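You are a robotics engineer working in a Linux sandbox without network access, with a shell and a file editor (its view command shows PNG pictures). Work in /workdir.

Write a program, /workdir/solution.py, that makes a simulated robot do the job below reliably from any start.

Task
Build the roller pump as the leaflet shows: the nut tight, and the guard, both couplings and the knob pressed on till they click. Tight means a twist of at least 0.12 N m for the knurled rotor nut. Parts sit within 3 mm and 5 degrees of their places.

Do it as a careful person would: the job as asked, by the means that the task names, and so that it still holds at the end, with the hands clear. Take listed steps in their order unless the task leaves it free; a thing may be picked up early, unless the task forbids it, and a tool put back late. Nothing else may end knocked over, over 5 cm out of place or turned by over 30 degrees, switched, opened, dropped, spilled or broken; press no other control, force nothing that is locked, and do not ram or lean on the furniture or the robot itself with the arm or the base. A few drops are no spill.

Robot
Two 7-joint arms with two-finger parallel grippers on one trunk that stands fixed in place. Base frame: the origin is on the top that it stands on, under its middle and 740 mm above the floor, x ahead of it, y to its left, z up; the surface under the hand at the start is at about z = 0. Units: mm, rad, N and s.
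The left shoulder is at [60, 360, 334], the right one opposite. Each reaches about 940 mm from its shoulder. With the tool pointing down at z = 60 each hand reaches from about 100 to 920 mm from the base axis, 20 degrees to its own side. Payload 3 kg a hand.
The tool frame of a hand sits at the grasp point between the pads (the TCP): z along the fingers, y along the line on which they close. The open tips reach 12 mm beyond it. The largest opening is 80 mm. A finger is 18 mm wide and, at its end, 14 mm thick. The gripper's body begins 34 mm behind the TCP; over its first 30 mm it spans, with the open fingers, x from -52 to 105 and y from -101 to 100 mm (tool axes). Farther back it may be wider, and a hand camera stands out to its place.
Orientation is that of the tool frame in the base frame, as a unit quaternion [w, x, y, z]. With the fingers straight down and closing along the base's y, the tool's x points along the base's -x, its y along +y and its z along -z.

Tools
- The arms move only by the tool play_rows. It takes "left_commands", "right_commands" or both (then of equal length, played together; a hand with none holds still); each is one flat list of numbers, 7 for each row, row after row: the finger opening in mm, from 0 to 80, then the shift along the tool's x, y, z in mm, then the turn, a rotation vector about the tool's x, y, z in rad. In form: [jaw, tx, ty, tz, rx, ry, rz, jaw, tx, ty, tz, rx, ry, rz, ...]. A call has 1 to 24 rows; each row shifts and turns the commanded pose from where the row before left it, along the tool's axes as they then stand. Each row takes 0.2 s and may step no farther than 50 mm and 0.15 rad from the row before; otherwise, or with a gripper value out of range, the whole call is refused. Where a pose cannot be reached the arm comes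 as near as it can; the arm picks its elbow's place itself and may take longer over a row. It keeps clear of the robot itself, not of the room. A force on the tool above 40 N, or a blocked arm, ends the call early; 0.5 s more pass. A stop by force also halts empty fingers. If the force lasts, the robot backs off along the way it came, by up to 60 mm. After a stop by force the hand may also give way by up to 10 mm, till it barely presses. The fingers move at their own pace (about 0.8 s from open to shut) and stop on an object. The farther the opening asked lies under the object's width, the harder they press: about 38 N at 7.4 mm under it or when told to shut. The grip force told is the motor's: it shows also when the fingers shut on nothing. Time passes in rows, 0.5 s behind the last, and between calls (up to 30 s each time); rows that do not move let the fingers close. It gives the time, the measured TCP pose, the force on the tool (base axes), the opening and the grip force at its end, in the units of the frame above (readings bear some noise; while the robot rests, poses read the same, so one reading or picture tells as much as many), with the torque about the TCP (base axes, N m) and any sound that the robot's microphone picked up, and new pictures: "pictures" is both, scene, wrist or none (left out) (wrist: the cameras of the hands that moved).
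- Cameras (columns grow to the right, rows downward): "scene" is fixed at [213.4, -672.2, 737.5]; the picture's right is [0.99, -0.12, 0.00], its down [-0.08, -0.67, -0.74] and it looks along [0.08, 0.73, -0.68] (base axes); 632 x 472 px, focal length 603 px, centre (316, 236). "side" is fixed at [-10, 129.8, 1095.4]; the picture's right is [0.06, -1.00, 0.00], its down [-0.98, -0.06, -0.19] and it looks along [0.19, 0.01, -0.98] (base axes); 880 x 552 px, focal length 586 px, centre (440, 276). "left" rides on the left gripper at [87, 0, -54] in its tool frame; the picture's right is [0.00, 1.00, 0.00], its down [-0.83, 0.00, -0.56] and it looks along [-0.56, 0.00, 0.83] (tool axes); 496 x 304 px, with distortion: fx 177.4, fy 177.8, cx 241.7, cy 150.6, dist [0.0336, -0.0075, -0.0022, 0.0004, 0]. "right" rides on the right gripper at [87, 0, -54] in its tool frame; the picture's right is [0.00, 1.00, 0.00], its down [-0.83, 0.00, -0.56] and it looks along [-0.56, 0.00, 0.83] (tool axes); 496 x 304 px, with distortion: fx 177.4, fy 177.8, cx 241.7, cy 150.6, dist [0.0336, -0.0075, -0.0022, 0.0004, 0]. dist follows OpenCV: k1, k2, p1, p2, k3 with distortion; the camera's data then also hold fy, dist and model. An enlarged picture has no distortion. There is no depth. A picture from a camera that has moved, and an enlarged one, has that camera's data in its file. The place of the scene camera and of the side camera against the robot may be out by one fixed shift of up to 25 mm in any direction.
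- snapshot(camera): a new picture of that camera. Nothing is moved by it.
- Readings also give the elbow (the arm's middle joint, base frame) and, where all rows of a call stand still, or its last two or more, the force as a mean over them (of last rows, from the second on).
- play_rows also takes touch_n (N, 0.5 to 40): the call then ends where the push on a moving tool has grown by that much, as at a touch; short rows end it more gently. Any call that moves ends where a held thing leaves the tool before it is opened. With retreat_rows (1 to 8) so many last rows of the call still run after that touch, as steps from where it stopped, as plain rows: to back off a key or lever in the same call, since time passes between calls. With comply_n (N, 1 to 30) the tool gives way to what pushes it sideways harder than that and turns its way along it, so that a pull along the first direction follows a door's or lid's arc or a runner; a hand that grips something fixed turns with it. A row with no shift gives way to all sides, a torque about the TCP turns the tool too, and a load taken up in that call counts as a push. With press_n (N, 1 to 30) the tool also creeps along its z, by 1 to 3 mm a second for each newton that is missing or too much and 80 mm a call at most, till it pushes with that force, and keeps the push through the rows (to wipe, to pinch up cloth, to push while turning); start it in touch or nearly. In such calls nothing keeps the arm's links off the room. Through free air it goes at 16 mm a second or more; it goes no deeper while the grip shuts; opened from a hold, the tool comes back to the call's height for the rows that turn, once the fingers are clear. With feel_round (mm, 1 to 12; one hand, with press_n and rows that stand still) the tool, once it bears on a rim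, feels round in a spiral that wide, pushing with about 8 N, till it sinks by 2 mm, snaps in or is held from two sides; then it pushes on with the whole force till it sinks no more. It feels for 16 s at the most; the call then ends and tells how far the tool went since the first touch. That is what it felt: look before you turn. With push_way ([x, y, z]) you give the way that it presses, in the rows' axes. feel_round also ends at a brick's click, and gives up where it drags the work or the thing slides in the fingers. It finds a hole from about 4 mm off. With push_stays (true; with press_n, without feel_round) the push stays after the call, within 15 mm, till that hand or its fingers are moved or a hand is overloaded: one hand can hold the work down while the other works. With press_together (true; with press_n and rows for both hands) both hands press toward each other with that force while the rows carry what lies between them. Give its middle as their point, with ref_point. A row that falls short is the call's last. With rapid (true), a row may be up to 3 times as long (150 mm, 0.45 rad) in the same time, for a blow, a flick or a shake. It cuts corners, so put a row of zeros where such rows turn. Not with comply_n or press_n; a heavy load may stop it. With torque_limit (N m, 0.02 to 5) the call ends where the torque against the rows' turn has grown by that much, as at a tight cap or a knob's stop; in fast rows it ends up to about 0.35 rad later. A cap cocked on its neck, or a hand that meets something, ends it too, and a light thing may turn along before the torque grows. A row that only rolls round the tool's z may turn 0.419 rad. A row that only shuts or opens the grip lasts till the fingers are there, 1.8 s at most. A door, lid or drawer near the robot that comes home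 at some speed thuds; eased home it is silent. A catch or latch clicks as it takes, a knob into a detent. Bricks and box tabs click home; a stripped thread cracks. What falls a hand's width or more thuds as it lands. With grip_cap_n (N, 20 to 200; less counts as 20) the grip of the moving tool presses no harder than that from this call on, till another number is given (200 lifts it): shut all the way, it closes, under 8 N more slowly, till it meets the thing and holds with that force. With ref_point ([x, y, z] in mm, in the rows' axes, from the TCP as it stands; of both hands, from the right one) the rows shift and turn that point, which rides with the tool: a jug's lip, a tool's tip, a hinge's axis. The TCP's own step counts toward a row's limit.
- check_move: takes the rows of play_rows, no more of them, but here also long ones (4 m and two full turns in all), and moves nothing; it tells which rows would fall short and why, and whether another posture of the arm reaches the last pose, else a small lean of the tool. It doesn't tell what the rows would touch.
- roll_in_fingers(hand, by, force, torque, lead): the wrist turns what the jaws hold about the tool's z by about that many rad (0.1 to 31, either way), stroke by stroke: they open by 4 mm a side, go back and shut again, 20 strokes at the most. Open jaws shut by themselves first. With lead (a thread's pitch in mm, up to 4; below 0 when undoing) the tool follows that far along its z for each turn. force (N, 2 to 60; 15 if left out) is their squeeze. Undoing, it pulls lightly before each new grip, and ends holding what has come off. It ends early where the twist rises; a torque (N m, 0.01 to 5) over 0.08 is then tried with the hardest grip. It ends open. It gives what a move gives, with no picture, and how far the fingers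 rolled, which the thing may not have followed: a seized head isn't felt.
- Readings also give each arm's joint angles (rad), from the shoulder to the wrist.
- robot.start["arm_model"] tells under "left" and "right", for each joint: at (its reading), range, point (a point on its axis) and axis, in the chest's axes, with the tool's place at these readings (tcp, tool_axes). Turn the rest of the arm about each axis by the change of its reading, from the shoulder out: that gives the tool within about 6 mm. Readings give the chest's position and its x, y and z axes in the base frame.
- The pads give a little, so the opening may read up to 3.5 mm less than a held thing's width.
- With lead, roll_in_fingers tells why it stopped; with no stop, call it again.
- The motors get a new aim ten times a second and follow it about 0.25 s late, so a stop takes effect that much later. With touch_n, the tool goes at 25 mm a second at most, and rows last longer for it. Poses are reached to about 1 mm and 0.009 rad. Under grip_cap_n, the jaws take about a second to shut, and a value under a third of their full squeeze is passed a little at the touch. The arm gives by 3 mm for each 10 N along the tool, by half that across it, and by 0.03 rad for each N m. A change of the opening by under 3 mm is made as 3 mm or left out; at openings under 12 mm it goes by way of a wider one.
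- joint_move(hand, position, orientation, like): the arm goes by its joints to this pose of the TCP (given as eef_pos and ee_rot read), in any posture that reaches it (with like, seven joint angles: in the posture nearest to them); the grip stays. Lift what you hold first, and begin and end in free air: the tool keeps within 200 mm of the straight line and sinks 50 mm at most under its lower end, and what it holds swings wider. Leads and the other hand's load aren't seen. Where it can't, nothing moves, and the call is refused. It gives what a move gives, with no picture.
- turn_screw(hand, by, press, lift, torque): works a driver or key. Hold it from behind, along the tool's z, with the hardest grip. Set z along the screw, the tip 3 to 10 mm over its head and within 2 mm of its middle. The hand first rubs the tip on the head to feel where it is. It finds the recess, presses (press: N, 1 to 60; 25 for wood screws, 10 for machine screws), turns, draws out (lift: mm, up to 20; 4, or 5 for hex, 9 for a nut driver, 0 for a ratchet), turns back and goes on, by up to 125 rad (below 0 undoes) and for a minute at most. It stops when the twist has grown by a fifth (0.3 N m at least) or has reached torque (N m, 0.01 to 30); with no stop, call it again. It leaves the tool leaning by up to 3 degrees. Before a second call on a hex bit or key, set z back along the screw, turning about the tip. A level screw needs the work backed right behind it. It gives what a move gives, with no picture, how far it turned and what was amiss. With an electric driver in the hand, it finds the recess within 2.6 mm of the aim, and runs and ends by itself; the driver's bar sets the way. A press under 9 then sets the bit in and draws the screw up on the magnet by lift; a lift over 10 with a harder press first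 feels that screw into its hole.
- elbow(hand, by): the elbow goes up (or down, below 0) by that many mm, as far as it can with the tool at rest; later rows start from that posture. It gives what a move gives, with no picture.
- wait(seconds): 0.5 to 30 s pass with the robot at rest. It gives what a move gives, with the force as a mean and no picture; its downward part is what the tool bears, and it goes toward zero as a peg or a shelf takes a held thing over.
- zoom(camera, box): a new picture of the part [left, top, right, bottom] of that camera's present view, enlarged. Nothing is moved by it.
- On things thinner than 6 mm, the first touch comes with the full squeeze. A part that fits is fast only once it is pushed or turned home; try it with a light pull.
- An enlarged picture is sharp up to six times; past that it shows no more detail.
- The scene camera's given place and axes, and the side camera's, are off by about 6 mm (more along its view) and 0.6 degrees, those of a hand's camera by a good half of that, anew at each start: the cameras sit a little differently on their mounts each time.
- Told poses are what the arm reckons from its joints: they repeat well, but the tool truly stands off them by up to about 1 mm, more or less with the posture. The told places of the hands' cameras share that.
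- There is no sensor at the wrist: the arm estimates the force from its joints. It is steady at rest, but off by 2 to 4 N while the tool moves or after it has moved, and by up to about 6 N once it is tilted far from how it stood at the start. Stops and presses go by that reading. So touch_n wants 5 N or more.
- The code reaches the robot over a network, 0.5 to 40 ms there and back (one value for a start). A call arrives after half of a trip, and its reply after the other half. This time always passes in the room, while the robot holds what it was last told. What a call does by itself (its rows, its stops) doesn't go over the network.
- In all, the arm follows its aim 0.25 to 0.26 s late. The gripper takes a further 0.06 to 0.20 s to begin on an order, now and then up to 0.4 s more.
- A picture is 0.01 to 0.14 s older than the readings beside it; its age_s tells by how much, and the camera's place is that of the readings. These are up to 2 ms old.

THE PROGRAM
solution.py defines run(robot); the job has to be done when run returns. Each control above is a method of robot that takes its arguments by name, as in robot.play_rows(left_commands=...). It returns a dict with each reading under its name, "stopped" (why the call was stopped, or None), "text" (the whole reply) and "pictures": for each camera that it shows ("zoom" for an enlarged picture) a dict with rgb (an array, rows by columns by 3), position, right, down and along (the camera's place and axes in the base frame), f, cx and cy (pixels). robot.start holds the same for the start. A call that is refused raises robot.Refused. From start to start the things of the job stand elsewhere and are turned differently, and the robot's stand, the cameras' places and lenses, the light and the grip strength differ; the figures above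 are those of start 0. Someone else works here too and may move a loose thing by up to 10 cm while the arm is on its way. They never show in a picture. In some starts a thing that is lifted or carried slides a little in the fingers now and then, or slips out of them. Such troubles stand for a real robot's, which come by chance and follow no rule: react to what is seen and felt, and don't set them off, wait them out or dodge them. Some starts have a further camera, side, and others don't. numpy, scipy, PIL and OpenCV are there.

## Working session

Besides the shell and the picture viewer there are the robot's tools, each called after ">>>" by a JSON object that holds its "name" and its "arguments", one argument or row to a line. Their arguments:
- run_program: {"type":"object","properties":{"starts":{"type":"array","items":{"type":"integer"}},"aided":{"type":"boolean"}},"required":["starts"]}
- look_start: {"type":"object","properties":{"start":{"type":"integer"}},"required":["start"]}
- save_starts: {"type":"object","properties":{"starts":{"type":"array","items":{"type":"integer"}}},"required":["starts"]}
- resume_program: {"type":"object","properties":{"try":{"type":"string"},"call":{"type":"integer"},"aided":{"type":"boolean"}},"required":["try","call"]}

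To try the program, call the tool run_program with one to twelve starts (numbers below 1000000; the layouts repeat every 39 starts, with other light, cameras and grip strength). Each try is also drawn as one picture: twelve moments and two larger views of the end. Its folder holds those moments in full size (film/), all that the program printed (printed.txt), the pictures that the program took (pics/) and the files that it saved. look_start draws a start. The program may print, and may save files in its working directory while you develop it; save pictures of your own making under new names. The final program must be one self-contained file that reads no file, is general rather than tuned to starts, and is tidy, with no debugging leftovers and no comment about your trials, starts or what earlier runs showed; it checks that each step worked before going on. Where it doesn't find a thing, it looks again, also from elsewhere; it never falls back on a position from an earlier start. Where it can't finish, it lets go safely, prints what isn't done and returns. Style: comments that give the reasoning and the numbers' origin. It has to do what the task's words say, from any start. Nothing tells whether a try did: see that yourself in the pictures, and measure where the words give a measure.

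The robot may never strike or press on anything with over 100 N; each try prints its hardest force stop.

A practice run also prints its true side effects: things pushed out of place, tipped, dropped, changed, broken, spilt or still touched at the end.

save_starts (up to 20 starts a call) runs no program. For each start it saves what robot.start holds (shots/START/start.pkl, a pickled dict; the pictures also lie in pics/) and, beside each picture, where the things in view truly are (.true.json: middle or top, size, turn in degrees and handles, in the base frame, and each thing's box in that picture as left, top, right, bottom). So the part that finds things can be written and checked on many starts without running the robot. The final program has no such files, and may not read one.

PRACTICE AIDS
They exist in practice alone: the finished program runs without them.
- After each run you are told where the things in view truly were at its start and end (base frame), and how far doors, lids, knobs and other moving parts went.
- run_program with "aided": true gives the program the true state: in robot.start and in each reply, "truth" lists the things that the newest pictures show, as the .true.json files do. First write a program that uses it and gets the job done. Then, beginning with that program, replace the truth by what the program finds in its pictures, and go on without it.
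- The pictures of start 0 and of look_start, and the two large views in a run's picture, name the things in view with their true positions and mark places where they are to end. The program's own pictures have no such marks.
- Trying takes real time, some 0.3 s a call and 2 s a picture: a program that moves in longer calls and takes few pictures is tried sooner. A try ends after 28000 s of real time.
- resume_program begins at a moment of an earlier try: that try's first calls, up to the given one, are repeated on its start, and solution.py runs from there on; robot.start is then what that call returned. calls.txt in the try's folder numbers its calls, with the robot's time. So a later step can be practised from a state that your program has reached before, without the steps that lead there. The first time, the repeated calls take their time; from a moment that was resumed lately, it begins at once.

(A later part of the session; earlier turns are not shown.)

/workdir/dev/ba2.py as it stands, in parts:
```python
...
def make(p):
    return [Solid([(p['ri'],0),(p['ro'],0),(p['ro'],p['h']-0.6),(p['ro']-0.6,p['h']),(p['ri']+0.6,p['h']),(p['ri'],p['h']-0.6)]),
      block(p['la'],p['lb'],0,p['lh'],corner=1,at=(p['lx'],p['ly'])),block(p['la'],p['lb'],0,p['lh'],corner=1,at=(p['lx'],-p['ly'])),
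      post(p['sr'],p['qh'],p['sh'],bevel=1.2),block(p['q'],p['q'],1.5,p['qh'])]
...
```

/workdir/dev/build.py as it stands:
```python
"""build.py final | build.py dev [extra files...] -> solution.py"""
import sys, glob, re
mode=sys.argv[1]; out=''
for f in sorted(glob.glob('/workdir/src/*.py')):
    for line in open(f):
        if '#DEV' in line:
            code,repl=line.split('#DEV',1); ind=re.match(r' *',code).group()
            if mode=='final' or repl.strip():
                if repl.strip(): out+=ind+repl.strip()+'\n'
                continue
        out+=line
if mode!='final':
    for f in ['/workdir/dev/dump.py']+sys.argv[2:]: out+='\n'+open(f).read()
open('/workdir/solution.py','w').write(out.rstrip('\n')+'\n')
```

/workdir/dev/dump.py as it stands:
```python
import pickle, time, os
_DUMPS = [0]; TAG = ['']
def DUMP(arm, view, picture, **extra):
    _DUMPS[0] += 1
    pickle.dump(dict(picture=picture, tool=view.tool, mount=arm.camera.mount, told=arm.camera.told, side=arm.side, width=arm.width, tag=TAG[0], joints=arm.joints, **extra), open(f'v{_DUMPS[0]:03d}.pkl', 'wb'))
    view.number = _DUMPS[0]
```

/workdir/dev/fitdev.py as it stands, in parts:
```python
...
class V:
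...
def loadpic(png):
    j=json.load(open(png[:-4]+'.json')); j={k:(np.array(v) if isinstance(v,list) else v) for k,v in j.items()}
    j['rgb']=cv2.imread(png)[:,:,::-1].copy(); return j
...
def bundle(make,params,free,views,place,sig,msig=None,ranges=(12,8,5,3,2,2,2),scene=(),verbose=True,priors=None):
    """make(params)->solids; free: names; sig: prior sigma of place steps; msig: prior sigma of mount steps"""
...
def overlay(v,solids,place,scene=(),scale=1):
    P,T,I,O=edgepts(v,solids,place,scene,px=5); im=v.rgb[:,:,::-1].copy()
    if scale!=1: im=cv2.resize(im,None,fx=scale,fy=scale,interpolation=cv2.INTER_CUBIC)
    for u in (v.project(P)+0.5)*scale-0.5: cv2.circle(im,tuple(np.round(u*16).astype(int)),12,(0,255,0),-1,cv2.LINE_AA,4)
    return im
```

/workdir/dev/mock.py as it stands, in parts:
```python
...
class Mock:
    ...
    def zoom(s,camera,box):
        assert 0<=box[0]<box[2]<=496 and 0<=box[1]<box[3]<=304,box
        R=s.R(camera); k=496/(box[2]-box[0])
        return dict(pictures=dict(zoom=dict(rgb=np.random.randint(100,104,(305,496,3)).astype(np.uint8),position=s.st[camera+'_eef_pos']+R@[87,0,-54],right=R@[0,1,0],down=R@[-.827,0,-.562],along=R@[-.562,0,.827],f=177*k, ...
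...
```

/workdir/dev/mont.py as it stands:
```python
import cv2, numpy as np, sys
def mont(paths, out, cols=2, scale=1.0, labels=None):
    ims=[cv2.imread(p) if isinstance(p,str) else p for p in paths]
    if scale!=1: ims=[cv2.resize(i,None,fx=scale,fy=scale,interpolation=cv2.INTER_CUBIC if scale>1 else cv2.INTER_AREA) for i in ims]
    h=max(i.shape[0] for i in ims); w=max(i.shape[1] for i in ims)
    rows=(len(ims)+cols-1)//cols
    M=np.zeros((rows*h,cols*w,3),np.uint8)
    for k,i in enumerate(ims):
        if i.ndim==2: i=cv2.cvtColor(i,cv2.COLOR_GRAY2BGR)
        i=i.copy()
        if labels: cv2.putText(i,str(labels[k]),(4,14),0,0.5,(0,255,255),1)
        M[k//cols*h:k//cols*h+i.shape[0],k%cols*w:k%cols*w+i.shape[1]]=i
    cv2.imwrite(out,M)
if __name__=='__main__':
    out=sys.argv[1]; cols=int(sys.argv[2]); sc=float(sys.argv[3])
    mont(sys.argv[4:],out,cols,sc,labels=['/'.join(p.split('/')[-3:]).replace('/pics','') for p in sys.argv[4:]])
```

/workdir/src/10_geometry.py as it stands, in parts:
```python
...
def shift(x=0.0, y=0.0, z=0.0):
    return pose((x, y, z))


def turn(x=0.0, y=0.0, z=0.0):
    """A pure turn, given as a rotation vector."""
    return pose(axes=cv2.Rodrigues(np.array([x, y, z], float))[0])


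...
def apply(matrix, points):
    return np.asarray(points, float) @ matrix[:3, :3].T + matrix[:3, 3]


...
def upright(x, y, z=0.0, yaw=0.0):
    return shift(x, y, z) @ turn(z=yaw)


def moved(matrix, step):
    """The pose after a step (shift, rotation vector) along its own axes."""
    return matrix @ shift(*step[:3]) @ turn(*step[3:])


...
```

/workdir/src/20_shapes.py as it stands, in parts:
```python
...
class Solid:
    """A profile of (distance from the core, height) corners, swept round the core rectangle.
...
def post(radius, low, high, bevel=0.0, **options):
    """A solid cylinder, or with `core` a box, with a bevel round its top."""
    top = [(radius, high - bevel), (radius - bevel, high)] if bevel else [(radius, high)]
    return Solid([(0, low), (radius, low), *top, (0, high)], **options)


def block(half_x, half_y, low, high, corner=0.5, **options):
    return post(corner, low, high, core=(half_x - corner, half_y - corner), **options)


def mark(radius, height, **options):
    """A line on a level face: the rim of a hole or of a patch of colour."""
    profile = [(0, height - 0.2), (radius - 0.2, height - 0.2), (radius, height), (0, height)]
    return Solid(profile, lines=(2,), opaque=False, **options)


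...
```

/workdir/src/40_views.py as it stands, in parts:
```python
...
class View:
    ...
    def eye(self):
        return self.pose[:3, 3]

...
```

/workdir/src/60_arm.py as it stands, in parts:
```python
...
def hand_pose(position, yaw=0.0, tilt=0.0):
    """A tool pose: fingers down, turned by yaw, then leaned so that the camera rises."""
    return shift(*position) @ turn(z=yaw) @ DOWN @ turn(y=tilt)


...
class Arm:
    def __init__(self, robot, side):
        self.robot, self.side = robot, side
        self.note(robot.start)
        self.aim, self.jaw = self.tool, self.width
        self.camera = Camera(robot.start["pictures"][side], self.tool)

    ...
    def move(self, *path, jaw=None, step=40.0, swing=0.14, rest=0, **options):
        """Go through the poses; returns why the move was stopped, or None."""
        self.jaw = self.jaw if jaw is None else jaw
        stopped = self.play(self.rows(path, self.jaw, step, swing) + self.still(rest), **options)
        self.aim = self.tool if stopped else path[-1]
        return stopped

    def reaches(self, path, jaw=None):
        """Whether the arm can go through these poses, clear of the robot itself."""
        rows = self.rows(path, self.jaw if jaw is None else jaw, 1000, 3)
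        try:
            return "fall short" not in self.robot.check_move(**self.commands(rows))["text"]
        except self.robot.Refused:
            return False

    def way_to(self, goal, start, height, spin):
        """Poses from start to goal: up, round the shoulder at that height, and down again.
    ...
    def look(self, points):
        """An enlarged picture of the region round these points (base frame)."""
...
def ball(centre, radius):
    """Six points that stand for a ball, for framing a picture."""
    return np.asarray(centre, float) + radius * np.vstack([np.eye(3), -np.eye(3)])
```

View /workdir/view/a.png

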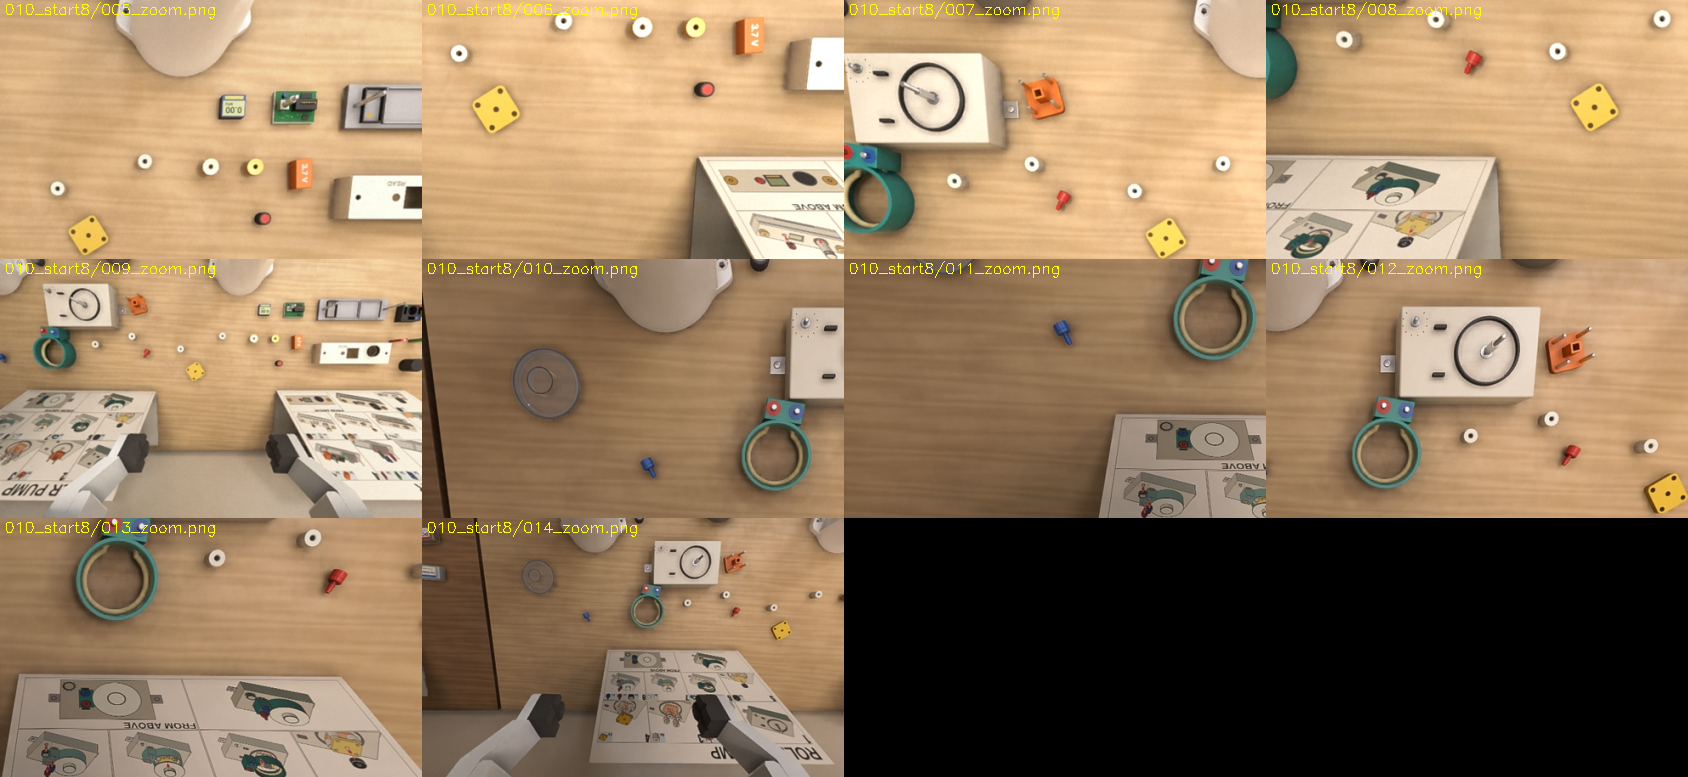

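```bash
cd /workdir; sed -i 's/self.aim, self.jaw = self.tool, self.width/self.aim, self.jaw = self.tool, 80.0/' src/60_arm.py
cat > dev/ba3.py <<'E'
exec(open('/workdir/dev/fitdev.py').read())
def vs_(ns,m):
    o=[V(loadpic(f'runs/007_start0/pics/{n:03d}_zoom.png')) for n in ns]
    for v in o: v.mount=m
    return o
MR=moved(np.eye(4),[3.477,1.817,5.964,*np.radians([-0.029,0.332,-0.288])])
ims=[]; R=(20,15,12,8,5,3,2,2)
def go(name,make,p,vs,pl,sig,msig=None,fix=(),R=R):
    print('---',name)
    _,pl=bundle(make,p,[],vs,pl,sig,msig,ranges=(40,35,30,25,20,15,10,8),verbose=False)
    p,pl=bundle(make,p,[k for k in p if k not in fix],vs,pl,sig,msig,ranges=R)
    ims.extend(overlay(v,make(p),pl) for v in vs[:2]); return p,pl
S=[3,3,1,0,0,0]
go('knob',lambda p:[Solid([(0,0),(p['r'],0),(p['r'],p['h']-p['b']),(p['r']-p['b'],p['h']),(0,p['h'])]),mark(p['c'],p['h2'])],dict(r=12.8,h=17,b=1,c=10,h2=17),vs_([15,20],MR),upright(382,-204),S)
go('guard',lambda p:[Solid([(0,p['z0']),(p['r'],p['z0']),(p['r'],p['z1']),(0,p['z1'])],opaque=False),mark(p['k'],p['h'])],dict(r=48,z0=5,z1=8,k=16,h=24),vs_([6,11],MR),upright(249,-219),S)
go('cassette',lambda p:[Solid([(p['ri'],0),(p['ro'],0),(p['ro'],p['h']),(p['ri'],p['h'])],lines=(2,3)),block(p['a'],p['b'],0,p['bh'],at=(p['bx'],0),corner=1)]+[s for sg in(-1,1) for s in (mark(p['pr'],p['ph'],at=(p['px'],sg*p['py'])),post(p['sr'],42,p['sh'],bevel=1,at=(p['px'],sg*p['py'])))],
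   dict(ri=43,ro=48,h=41,a=13,b=26,bx=61,bh=41,pr=9,ph=41.5,px=62,py=13,sr=4,sh=49),vs_([49,54],MR),upright(357,73,0,np.radians(-58))@shift(-13),[3,3,1,0,0,.05])
lie=lambda x,y,yaw: upright(x,y,8.5,np.radians(yaw))@turn(y=np.pi/2)@shift(z=-14.5)
go('coupling',lambda p:[Solid([(0,0),(p['r'],0),(p['r'],p['h']-.7),(p['r']-.7,p['h']),(0,p['h'])]),Solid([(0,p['h']),(p['n'],p['h']),(p['n'],p['z1']),(p['b'],p['z1']),(p['n2'],p['z2']),(p['b'],p['z2']),(p['t'],p['H']),(0,p['H'])])],dict(r=8.4,h=14,n=3,z1=17,b=4,n2=3,z2=23,t=2.8,H=29),vs_([25,30,35],MR),lie(304,-74,-158+180),[1,3,3,.1,0.02,0])
vs=vs_([62,67,72],np.eye(4))
p,pl=go('rotor',lambda p:[block(p['a'],p['a'],0,p['t'],corner=p['c']),block(p['hub'],p['hub'],p['t'],p['hh'],corner=0.7,lines=(2,)),mark(0.3,p['hh'],core=(p['q'],p['q']))]+[post(p['pr'],p['t'],p['ph'],bevel=1.2,at=(sx*p['p'],sy*p['p'])) for sx in(-1,1) for sy in(-1,1)],dict(a=24,t=6,c=6,hub=7,hh=24,q=4,pr=2.8,ph=32.5,p=17),vs,upright(331,211,0,np.radians(114)),[1,1,.3,0,0,.05],[4,4,4,.006,.006,.006])
ML=vs[0].mount
go('nut',lambda p:[post(p['r'],0,p['h'],bevel=.4),mark(p['c'],p['h'])],dict(r=11.8,h=14,c=3.2),vs_([77,82],ML),upright(438,219),S)
go('roller',lambda p:[Solid([(0,0),(p['r'],0),(p['r'],p['h']-.5),(p['r']-.5,p['h']),(0,p['h'])],lines=(2,)),mark(p['c'],p['h2'])],dict(r=10,h=18,c=3.3,h2=17),vs_([86,91],ML),upright(493,401),S)
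mont(ims,'view/a.png',4,0.85)
E
python3 dev/ba3.py
```

```text
--- knob
place [ 382.59  -204.781    0.069] yaw 0.0 lean 0.0 mount [3.477 1.817 5.964] [-0.029  0.332 -0.288]
{'r': (13.23, 0.02), 'h': (16.82, 0.07), 'b': (1.43, 0.12), 'c': (10.62, 0.04), 'h2': (17.33, 0.04)}
238:0.92/0.59 218:0.82/0.67
--- guard
place [ 248.803 -220.079   -0.423] yaw 0.0 lean 0.0 mount [3.477 1.817 5.964] [-0.029  0.332 -0.288]
{'r': (47.84, 0.07), 'z0': (5.09, 1.44), 'z1': (8.2, 0.88), 'k': (18.0, 0.04), 'h': (23.44, 0.88)}
151:0.33/1.00 178:0.60/0.89
--- cassette
place [350.08   83.751  -4.072] yaw -57.51 lean 0.0 mount [3.477 1.817 5.964] [-0.029  0.332 -0.288]
{'ri': (42.67, 0.08), 'ro': (47.79, 0.04), 'h': (43.45, 0.19), 'a': (13.75, 0.08), 'b': (25.9, 0.14), 'bx': (59.97, 0.08), 'bh': (43.2, 0.23), 'pr': (10.03, 0.04), 'ph': (44.51, 0.2), 'px': (61.0, 0.07), 'py': (15.49, 0.06), 'sr': (3.9, 0.07), 'sh': (52.86, 0.23)}
393:0.93/0.59 508:0.85/0.62
--- coupling
place [290.403 -81.547   9.192] yaw -155.34 lean 92.87 mount [3.477 1.817 5.964] [-0.029  0.332 -0.288]
{'r': (8.03, 0.05), 'h': (15.71, 0.18), 'n': (3.0, 3.0), 'z1': (17.0, 3.0), 'b': (4.46, 0.59), 'n2': (3.0, 3.0), 'z2': (22.92, 2.96), 't': (5.03, 0.07), 'H': (26.88, 0.26)}
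124:1.10/0.13 105:1.16/0.14 135:0.94/0.37
--- rotor
place [330.021 211.232   0.004] yaw 114.08 lean 0.0 mount [-0.996 -1.441  4.242] [-0.158  0.419 -0.262]
{'a': (23.93, 0.04), 't': (7.15, 0.18), 'c': (7.14, 0.14), 'hub': (6.9, 0.02), 'hh': (25.65, 0.12), 'q': (4.04, 0.03), 'pr': (2.87, 0.01), 'ph': (31.81, 0.13), 'p': (17.0, 0.02)}
419:0.60/0.89 436:0.55/0.85 427:0.59/0.86
--- nut
place [436.34  219.027   3.95 ] yaw 0.0 lean 0.0 mount [-0.996 -1.441  4.242] [-0.158  0.419 -0.262]
{'r': (12.13, 0.01), 'h': (10.19, 0.08), 'c': (3.35, 0.02)}
182:1.04/0.48 182:0.88/0.69
--- roller
place [492.052 401.113   0.338] yaw 0.0 lean 0.0 mount [-0.996 -1.441  4.242] [-0.158  0.419 -0.262]
{'r': (10.03, 0.01), 'h': (17.56, 0.06), 'c': (3.3, 3.0), 'h2': (17.0, 3.0)}
204:0.43/0.94 181:1.25/0.31
```

View /workdir/view/a.png

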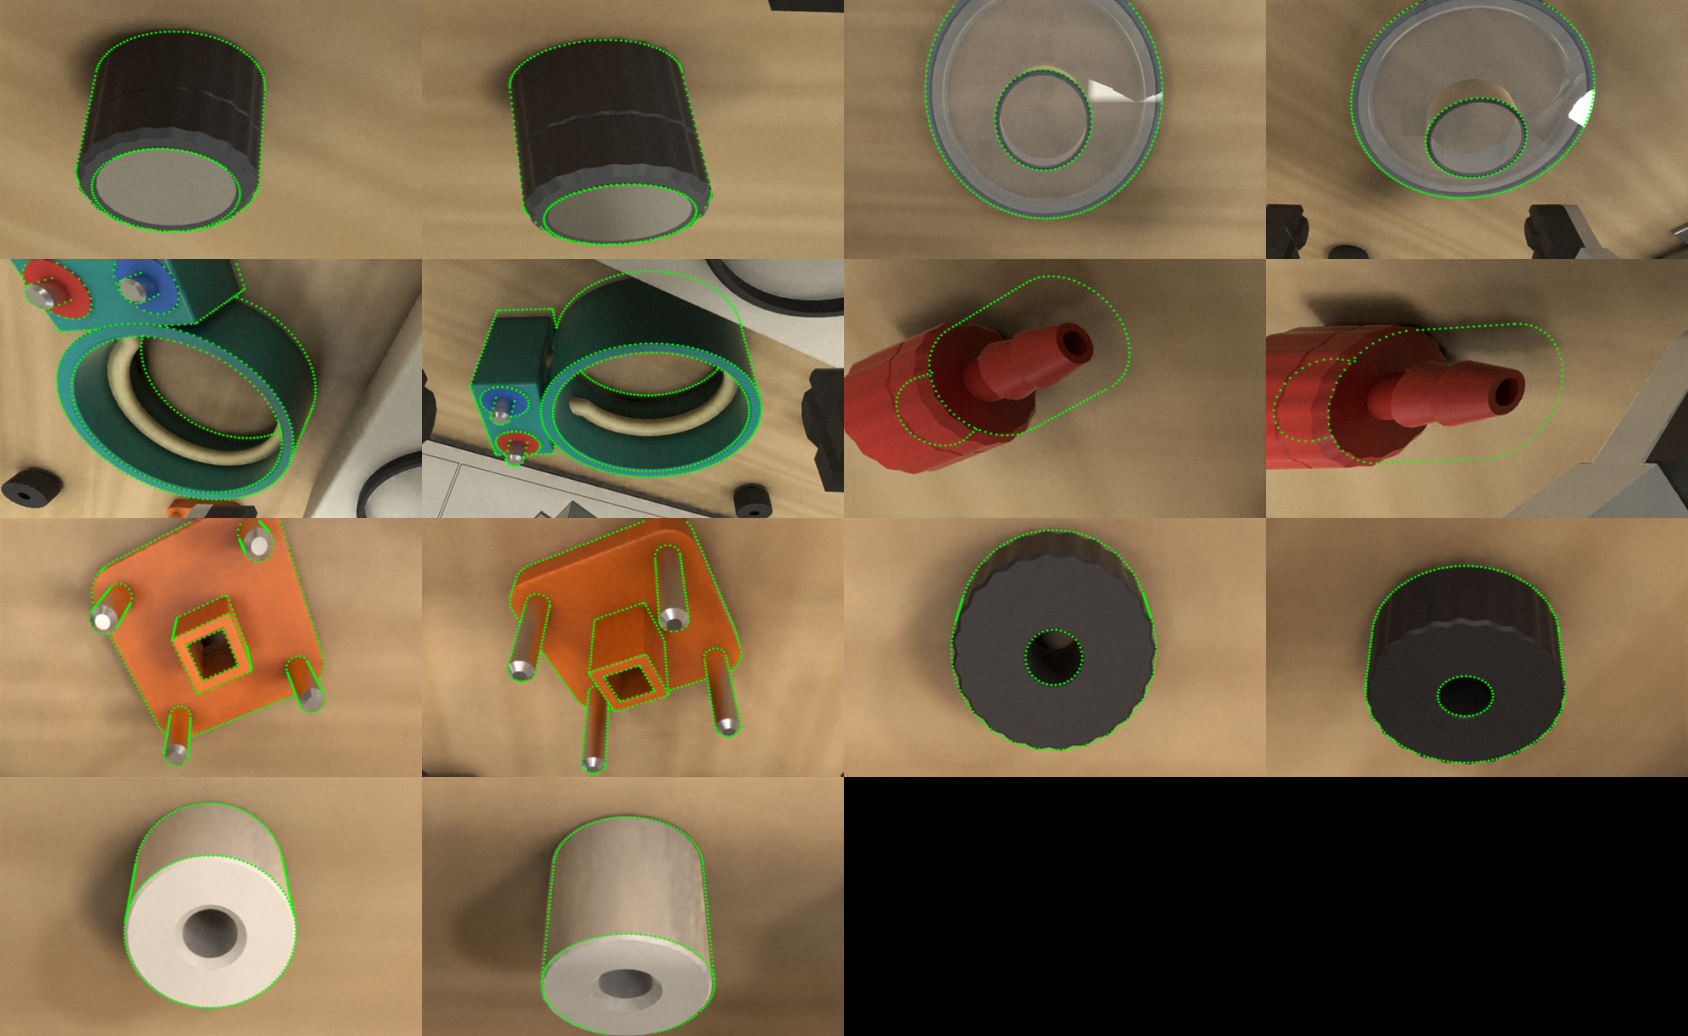

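```bash
cd /workdir
cat > dev/x_under.py <<'E'
def side_zoom(robot, P, half):
    pic = robot.start['pictures']['side']; d = np.asarray(P) - pic['position']; z = d @ pic['along']
    u, v = pic['f'] * (d @ pic['right']) / z + pic['cx'], pic['f'] * (d @ pic['down']) / z + pic['cy']; h = half * pic['f'] / z
    try: robot.zoom(camera='side', box=[int(np.clip(b, 0, m)) for b, m in zip((u - h * 1.6, v - h, u + h * 1.6, v + h), (880, 552) * 2)])
    except robot.Refused as e: print(e)
def run(robot):
    a = Arm(robot, 'right'); l = Arm(robot, 'left')
    l.move(*l.way_to(hand_pose((350, 500, 400)), l.aim, 400, 0))
    r = np.radians
    for name, p, yaw, op, half in [('rotor', (177, -92, 21), r(-12), 26, 45), ('nut', (205, 5, 15), 0, 40, 45), ('plate', (202, 64, 13), r(-10), 64, 45), ('roller', (457, -5, 15), 0, 36, 45),
          ('cassette', (432 + 47 * np.cos(r(-21)), -198 + 47 * np.sin(r(-21)), 36), r(-21), 70, 80), ('guard', (336, -361, 22), r(90), 52, 65), ('coupling', (323 + 7 * 0.29, -473 - 7 * .956, 13), r(107), 34, 45), ('knob', (247, -335, 15), r(90), 44, 45)]:
        TAG[0] = name
        g = hand_pose(p, yaw); path = a.way_to(shift(z=60) @ g, a.aim, 160, 0)
        if not a.reaches(path + [g], op): print(name, 'unreachable'); continue
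        a.move(*path, jaw=op, rest=1); a.look(ball(p, half * 0.6))
        s = a.move(g, step=15, rest=1); a.look(ball(p, half * 0.5))
        a.move(g, jaw=0, rest=4); w = a.width; p0 = a.tool[:3, 3] - g[:3, 3]
        a.look(ball(p, half * 0.5))
        s2 = a.move(shift(z=60) @ g, step=20, rest=1); a.look(ball(a.tool[:3, 3], half * 0.5))
        print(name, s, s2, w, a.width, a.reply['right_finger_force'], p0.round(1), a.force)
        show = shift(380, -480, 290) @ turn(x=-1.0) @ hand_pose((0, 0, 0), 0)
        s = a.move(*a.way_to(show, a.aim, 250, 0), rest=1); side_zoom(robot, apply(a.tool, [0, 0, 10]), half)
        s2 = a.move(*a.way_to(shift(z=40) @ g, a.aim, 200, 0)); s3 = a.move(shift(z=0.3) @ g, step=10); print(s, s2, s3, a.force)
        a.move(a.aim, jaw=op, rest=3); a.move(shift(z=100) @ g)
E
python3 dev/build.py dev dev/x_under.py; python3 dev/mock.py 1 | tail -1
```

```text
rotor None None 0.0 0.0 0.0 [ 0. -0.  0.] [0. 0. 0.]Traceback (most recent call last):
  File "/workdir/dev/mock.py", line 29, in <module>
    g=runpy.run_path('/workdir/solution.py'); os.chdir(tempfile.mkdtemp()); m=Mock(int(sys.argv[1]) if sys.argv[1:] else 0); g['run'](m); print('mock ok',m.n)
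                                                                                                                             ~~~~~~~~^^^
  File "/workdir/solution.py", line 514, in run
    s = a.move(*a.way_to(show, a.aim, 250, 0), rest=1); side_zoom(robot, apply(a.tool, [0, 0, 10]), half)
                                                        ~~~~~~~~~^^^^^^^^^^^^^^^^^^^^^^^^^^^^^^^^^^^^^^^^
  File "/workdir/solution.py", line 496, in side_zoom
    try: robot.zoom(camera='side', box=[int(np.clip(b, 0, m)) for b, m in zip((u - h * 1.6, v - h, u + h * 1.6, v + h), (880, 552) * 2)])
         ~~~~~~~~~~^^^^^^^^^^^^^^^^^^^^^^^^^^^^^^^^^^^^^^^^^^^^^^^^^^^^^^^^^^^^^^^^^^^^^^^^^^^^^^^^^^^^^^^^^^^^^^^^^^^^^^^^^^^^^^^^^^^^^^
  File "/workdir/dev/mock.py", line 25, in zoom
    assert 0<=box[0]<box[2]<=496 and 0<=box[1]<box[3]<=304,box
           ^^^^^^^^^^^^^^^^^^^^^^^^^^^^^^^^^^^^^^^^^^^^^^^
AssertionError: [447, 112, 641, 233]
```

>>> {"name": "run_program", "arguments": {
  "starts": [1]
}}

```text
start 1: the program ran to its end; ended at 125 s after 93 calls; force stops 0; side effects: none; picture: runs/011_start1/film.png
truly, at the start (base frame, mm): pump rotor middle [177.0, -92.0, 16.0], turned -102.0 degrees; nylon roller middle [335.0, 69.0, 9.0], turned 58.0 degrees; nylon roller middle [300.0, 221.0, 9.0], turned 98.0 degrees; nylon roller middle [350.0, 135.0, 9.0], turned 163.0 degrees; nylon roller middle [457.0, -5.0, 9.0], turned -2.0 degrees; rotor plate middle [202.0, 64.0, 4.0], turned 80.0 degrees; hose cassette middle [432.0, -198.0, 25.0], turned -21.0 degrees; knurled rotor nut middle [205.0, 5.0, 7.0], turned -106.0 degrees; rotor guard middle [336.0, -361.0, 12.0], turned -89.0 degrees; inlet coupling middle [385.0, -18.0, 9.0], turned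 164.0 degrees; outlet coupling middle [323.0, -473.0, 9.0], turned 107.0 degrees; speed knob middle [247.0, -335.0, 9.0], turned -31.0 degrees; pump leaflet middle [619.0, -150.0, 133.0], turned -90.0 degrees
truly, at the end (base frame, mm): pump rotor middle [178.0, -93.0, 16.0], turned -102.0 degrees; nylon roller middle [335.0, 69.0, 9.0], turned 58.0 degrees; nylon roller middle [300.0, 221.0, 9.0], turned 98.0 degrees; nylon roller middle [350.0, 135.0, 9.0], turned 163.0 degrees; nylon roller middle [503.0, 83.0, 9.0], turned 5.0 degrees; rotor plate middle [203.0, 65.0, 4.0], turned 80.0 degrees; hose cassette middle [433.0, -197.0, 25.0], turned -21.0 degrees; knurled rotor nut middle [204.0, 5.0, 7.0], turned -106.0 degrees; rotor guard middle [352.0, -391.0, 12.0], turned -113.0 degrees; inlet coupling middle [385.0, -18.0, 9.0], turned 164.0 degrees; outlet coupling middle [323.0, -473.0, 9.0], turned 107.0 degrees; speed knob middle [247.0, -335.0, 9.0], turned -31.0 degrees; battery pack middle [370.0, 490.0, 11.0], turned -85.0 degrees; thumb nut middle [360.0, 420.0, 9.0], turned 90.0 degrees; main board middle [275.0, 475.0, 25.0], turned -90.0 degrees; reading knob middle [435.0, 440.0, 9.0], turned 90.0 degrees
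rotor None None 13.4 13.4 37.1 [-0.3 -0.3 -0.3] [ 0.3 -1.2 -2.2]
None None None [ 0.7 -0.4  0.8]
nut None None 22.7 22.7 37.2 [-0.3 -0.2 -0.9] [ 0.2 -1.4 -1.3]
None None None [ 0.5 -1.9 -0.5]
plate None None 47.0 47.0 37.4 [-0.6  0.1 -0.6] [ 0.1 -1.  -2.7]
None None None [-1.9 -3.5 16.2]
roller None None 0.0 0.0 28.4 [-0.2  0.6  0.2] [-0.3 -0.7 -1.6]
None None None [-0.2 -0.4  0.3]
cassette None None 51.7 51.7 37.2 [-0.9  0.4  0.6] [ 0.2 -1.  -2.8]
None None None [ 1.5 -1.3  0. ]
guard None None 35.2 35.2 37.3 [-0.5  0.5  0. ] [ 0.9 -0.4 -2.5]
None None None [-0.3 -0.6 -1.7]
coupling unreachable
knob unreachable
```

```bash
cd /workdir; d=$(ls -d runs/* | tail -1); python3 - $d <<'E'
import sys,glob,cv2; sys.path.insert(0,'dev')
from mont import mont
ims=[cv2.imread(p) for p in sorted(glob.glob(sys.argv[1]+'/pics/*zoom.png'))]
big=[i for i in ims if i.shape[1]>600]; sm=[i for i in ims if i.shape[1]<600]
mont(big,'view/a.png',3,0.65); mont(sm[3::4],'view/b.png',4,0.8)
E
```

```text
(no output)
```

View /workdir/view/a.png

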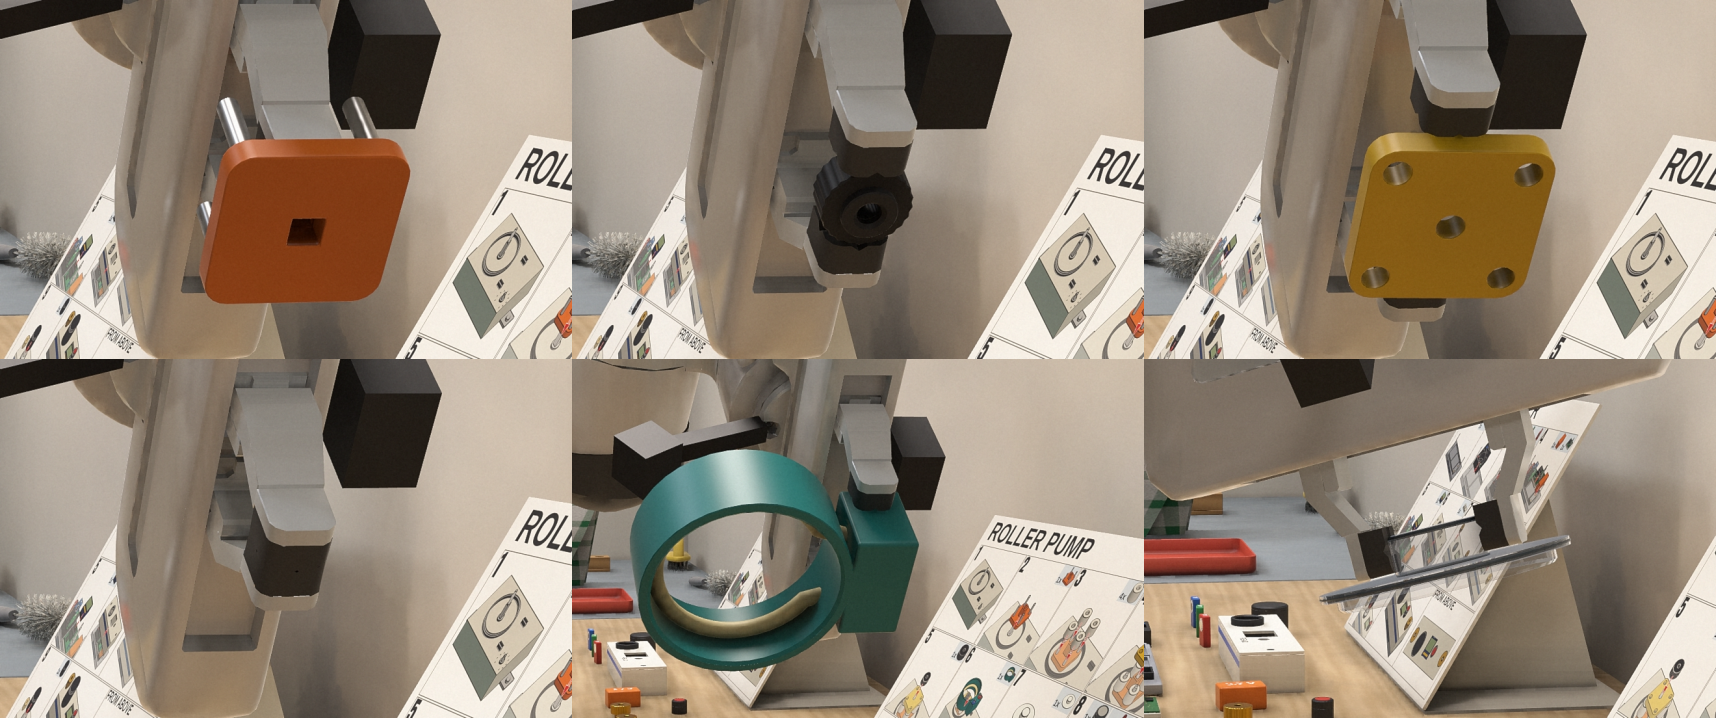

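View /workdir/view/b.png

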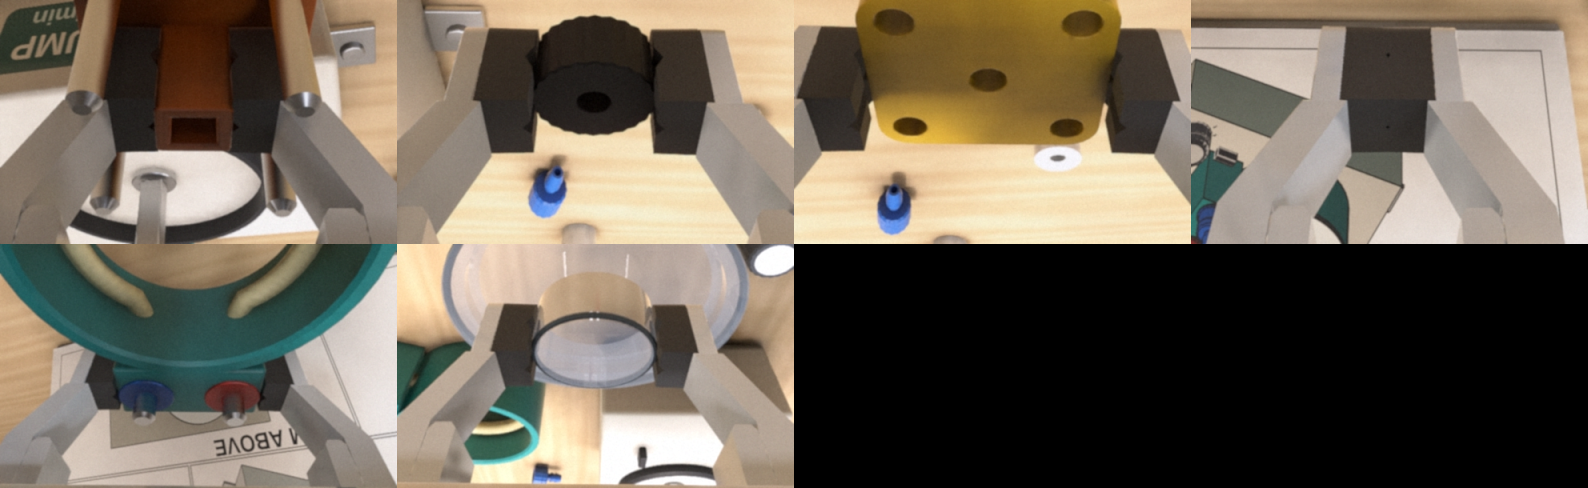

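```bash
cd /workdir && ls && wc -l src/* dev/*.py
```

```text
dev
pics
runs
shots
solution.py
src
start0
view
   10 src/00_head.py
   63 src/10_geometry.py
  134 src/20_shapes.py
  133 src/40_views.py
  144 src/60_arm.py
   19 dev/ba1.py
   27 dev/ba2.py
   25 dev/ba3.py
   74 dev/base.py
   14 dev/build.py
    6 dev/dump.py
   95 dev/fitdev.py
   29 dev/mock.py
   16 dev/mont.py
   14 dev/overview.py
   15 dev/x_survey.py
   24 dev/x_under.py
  842 total
```

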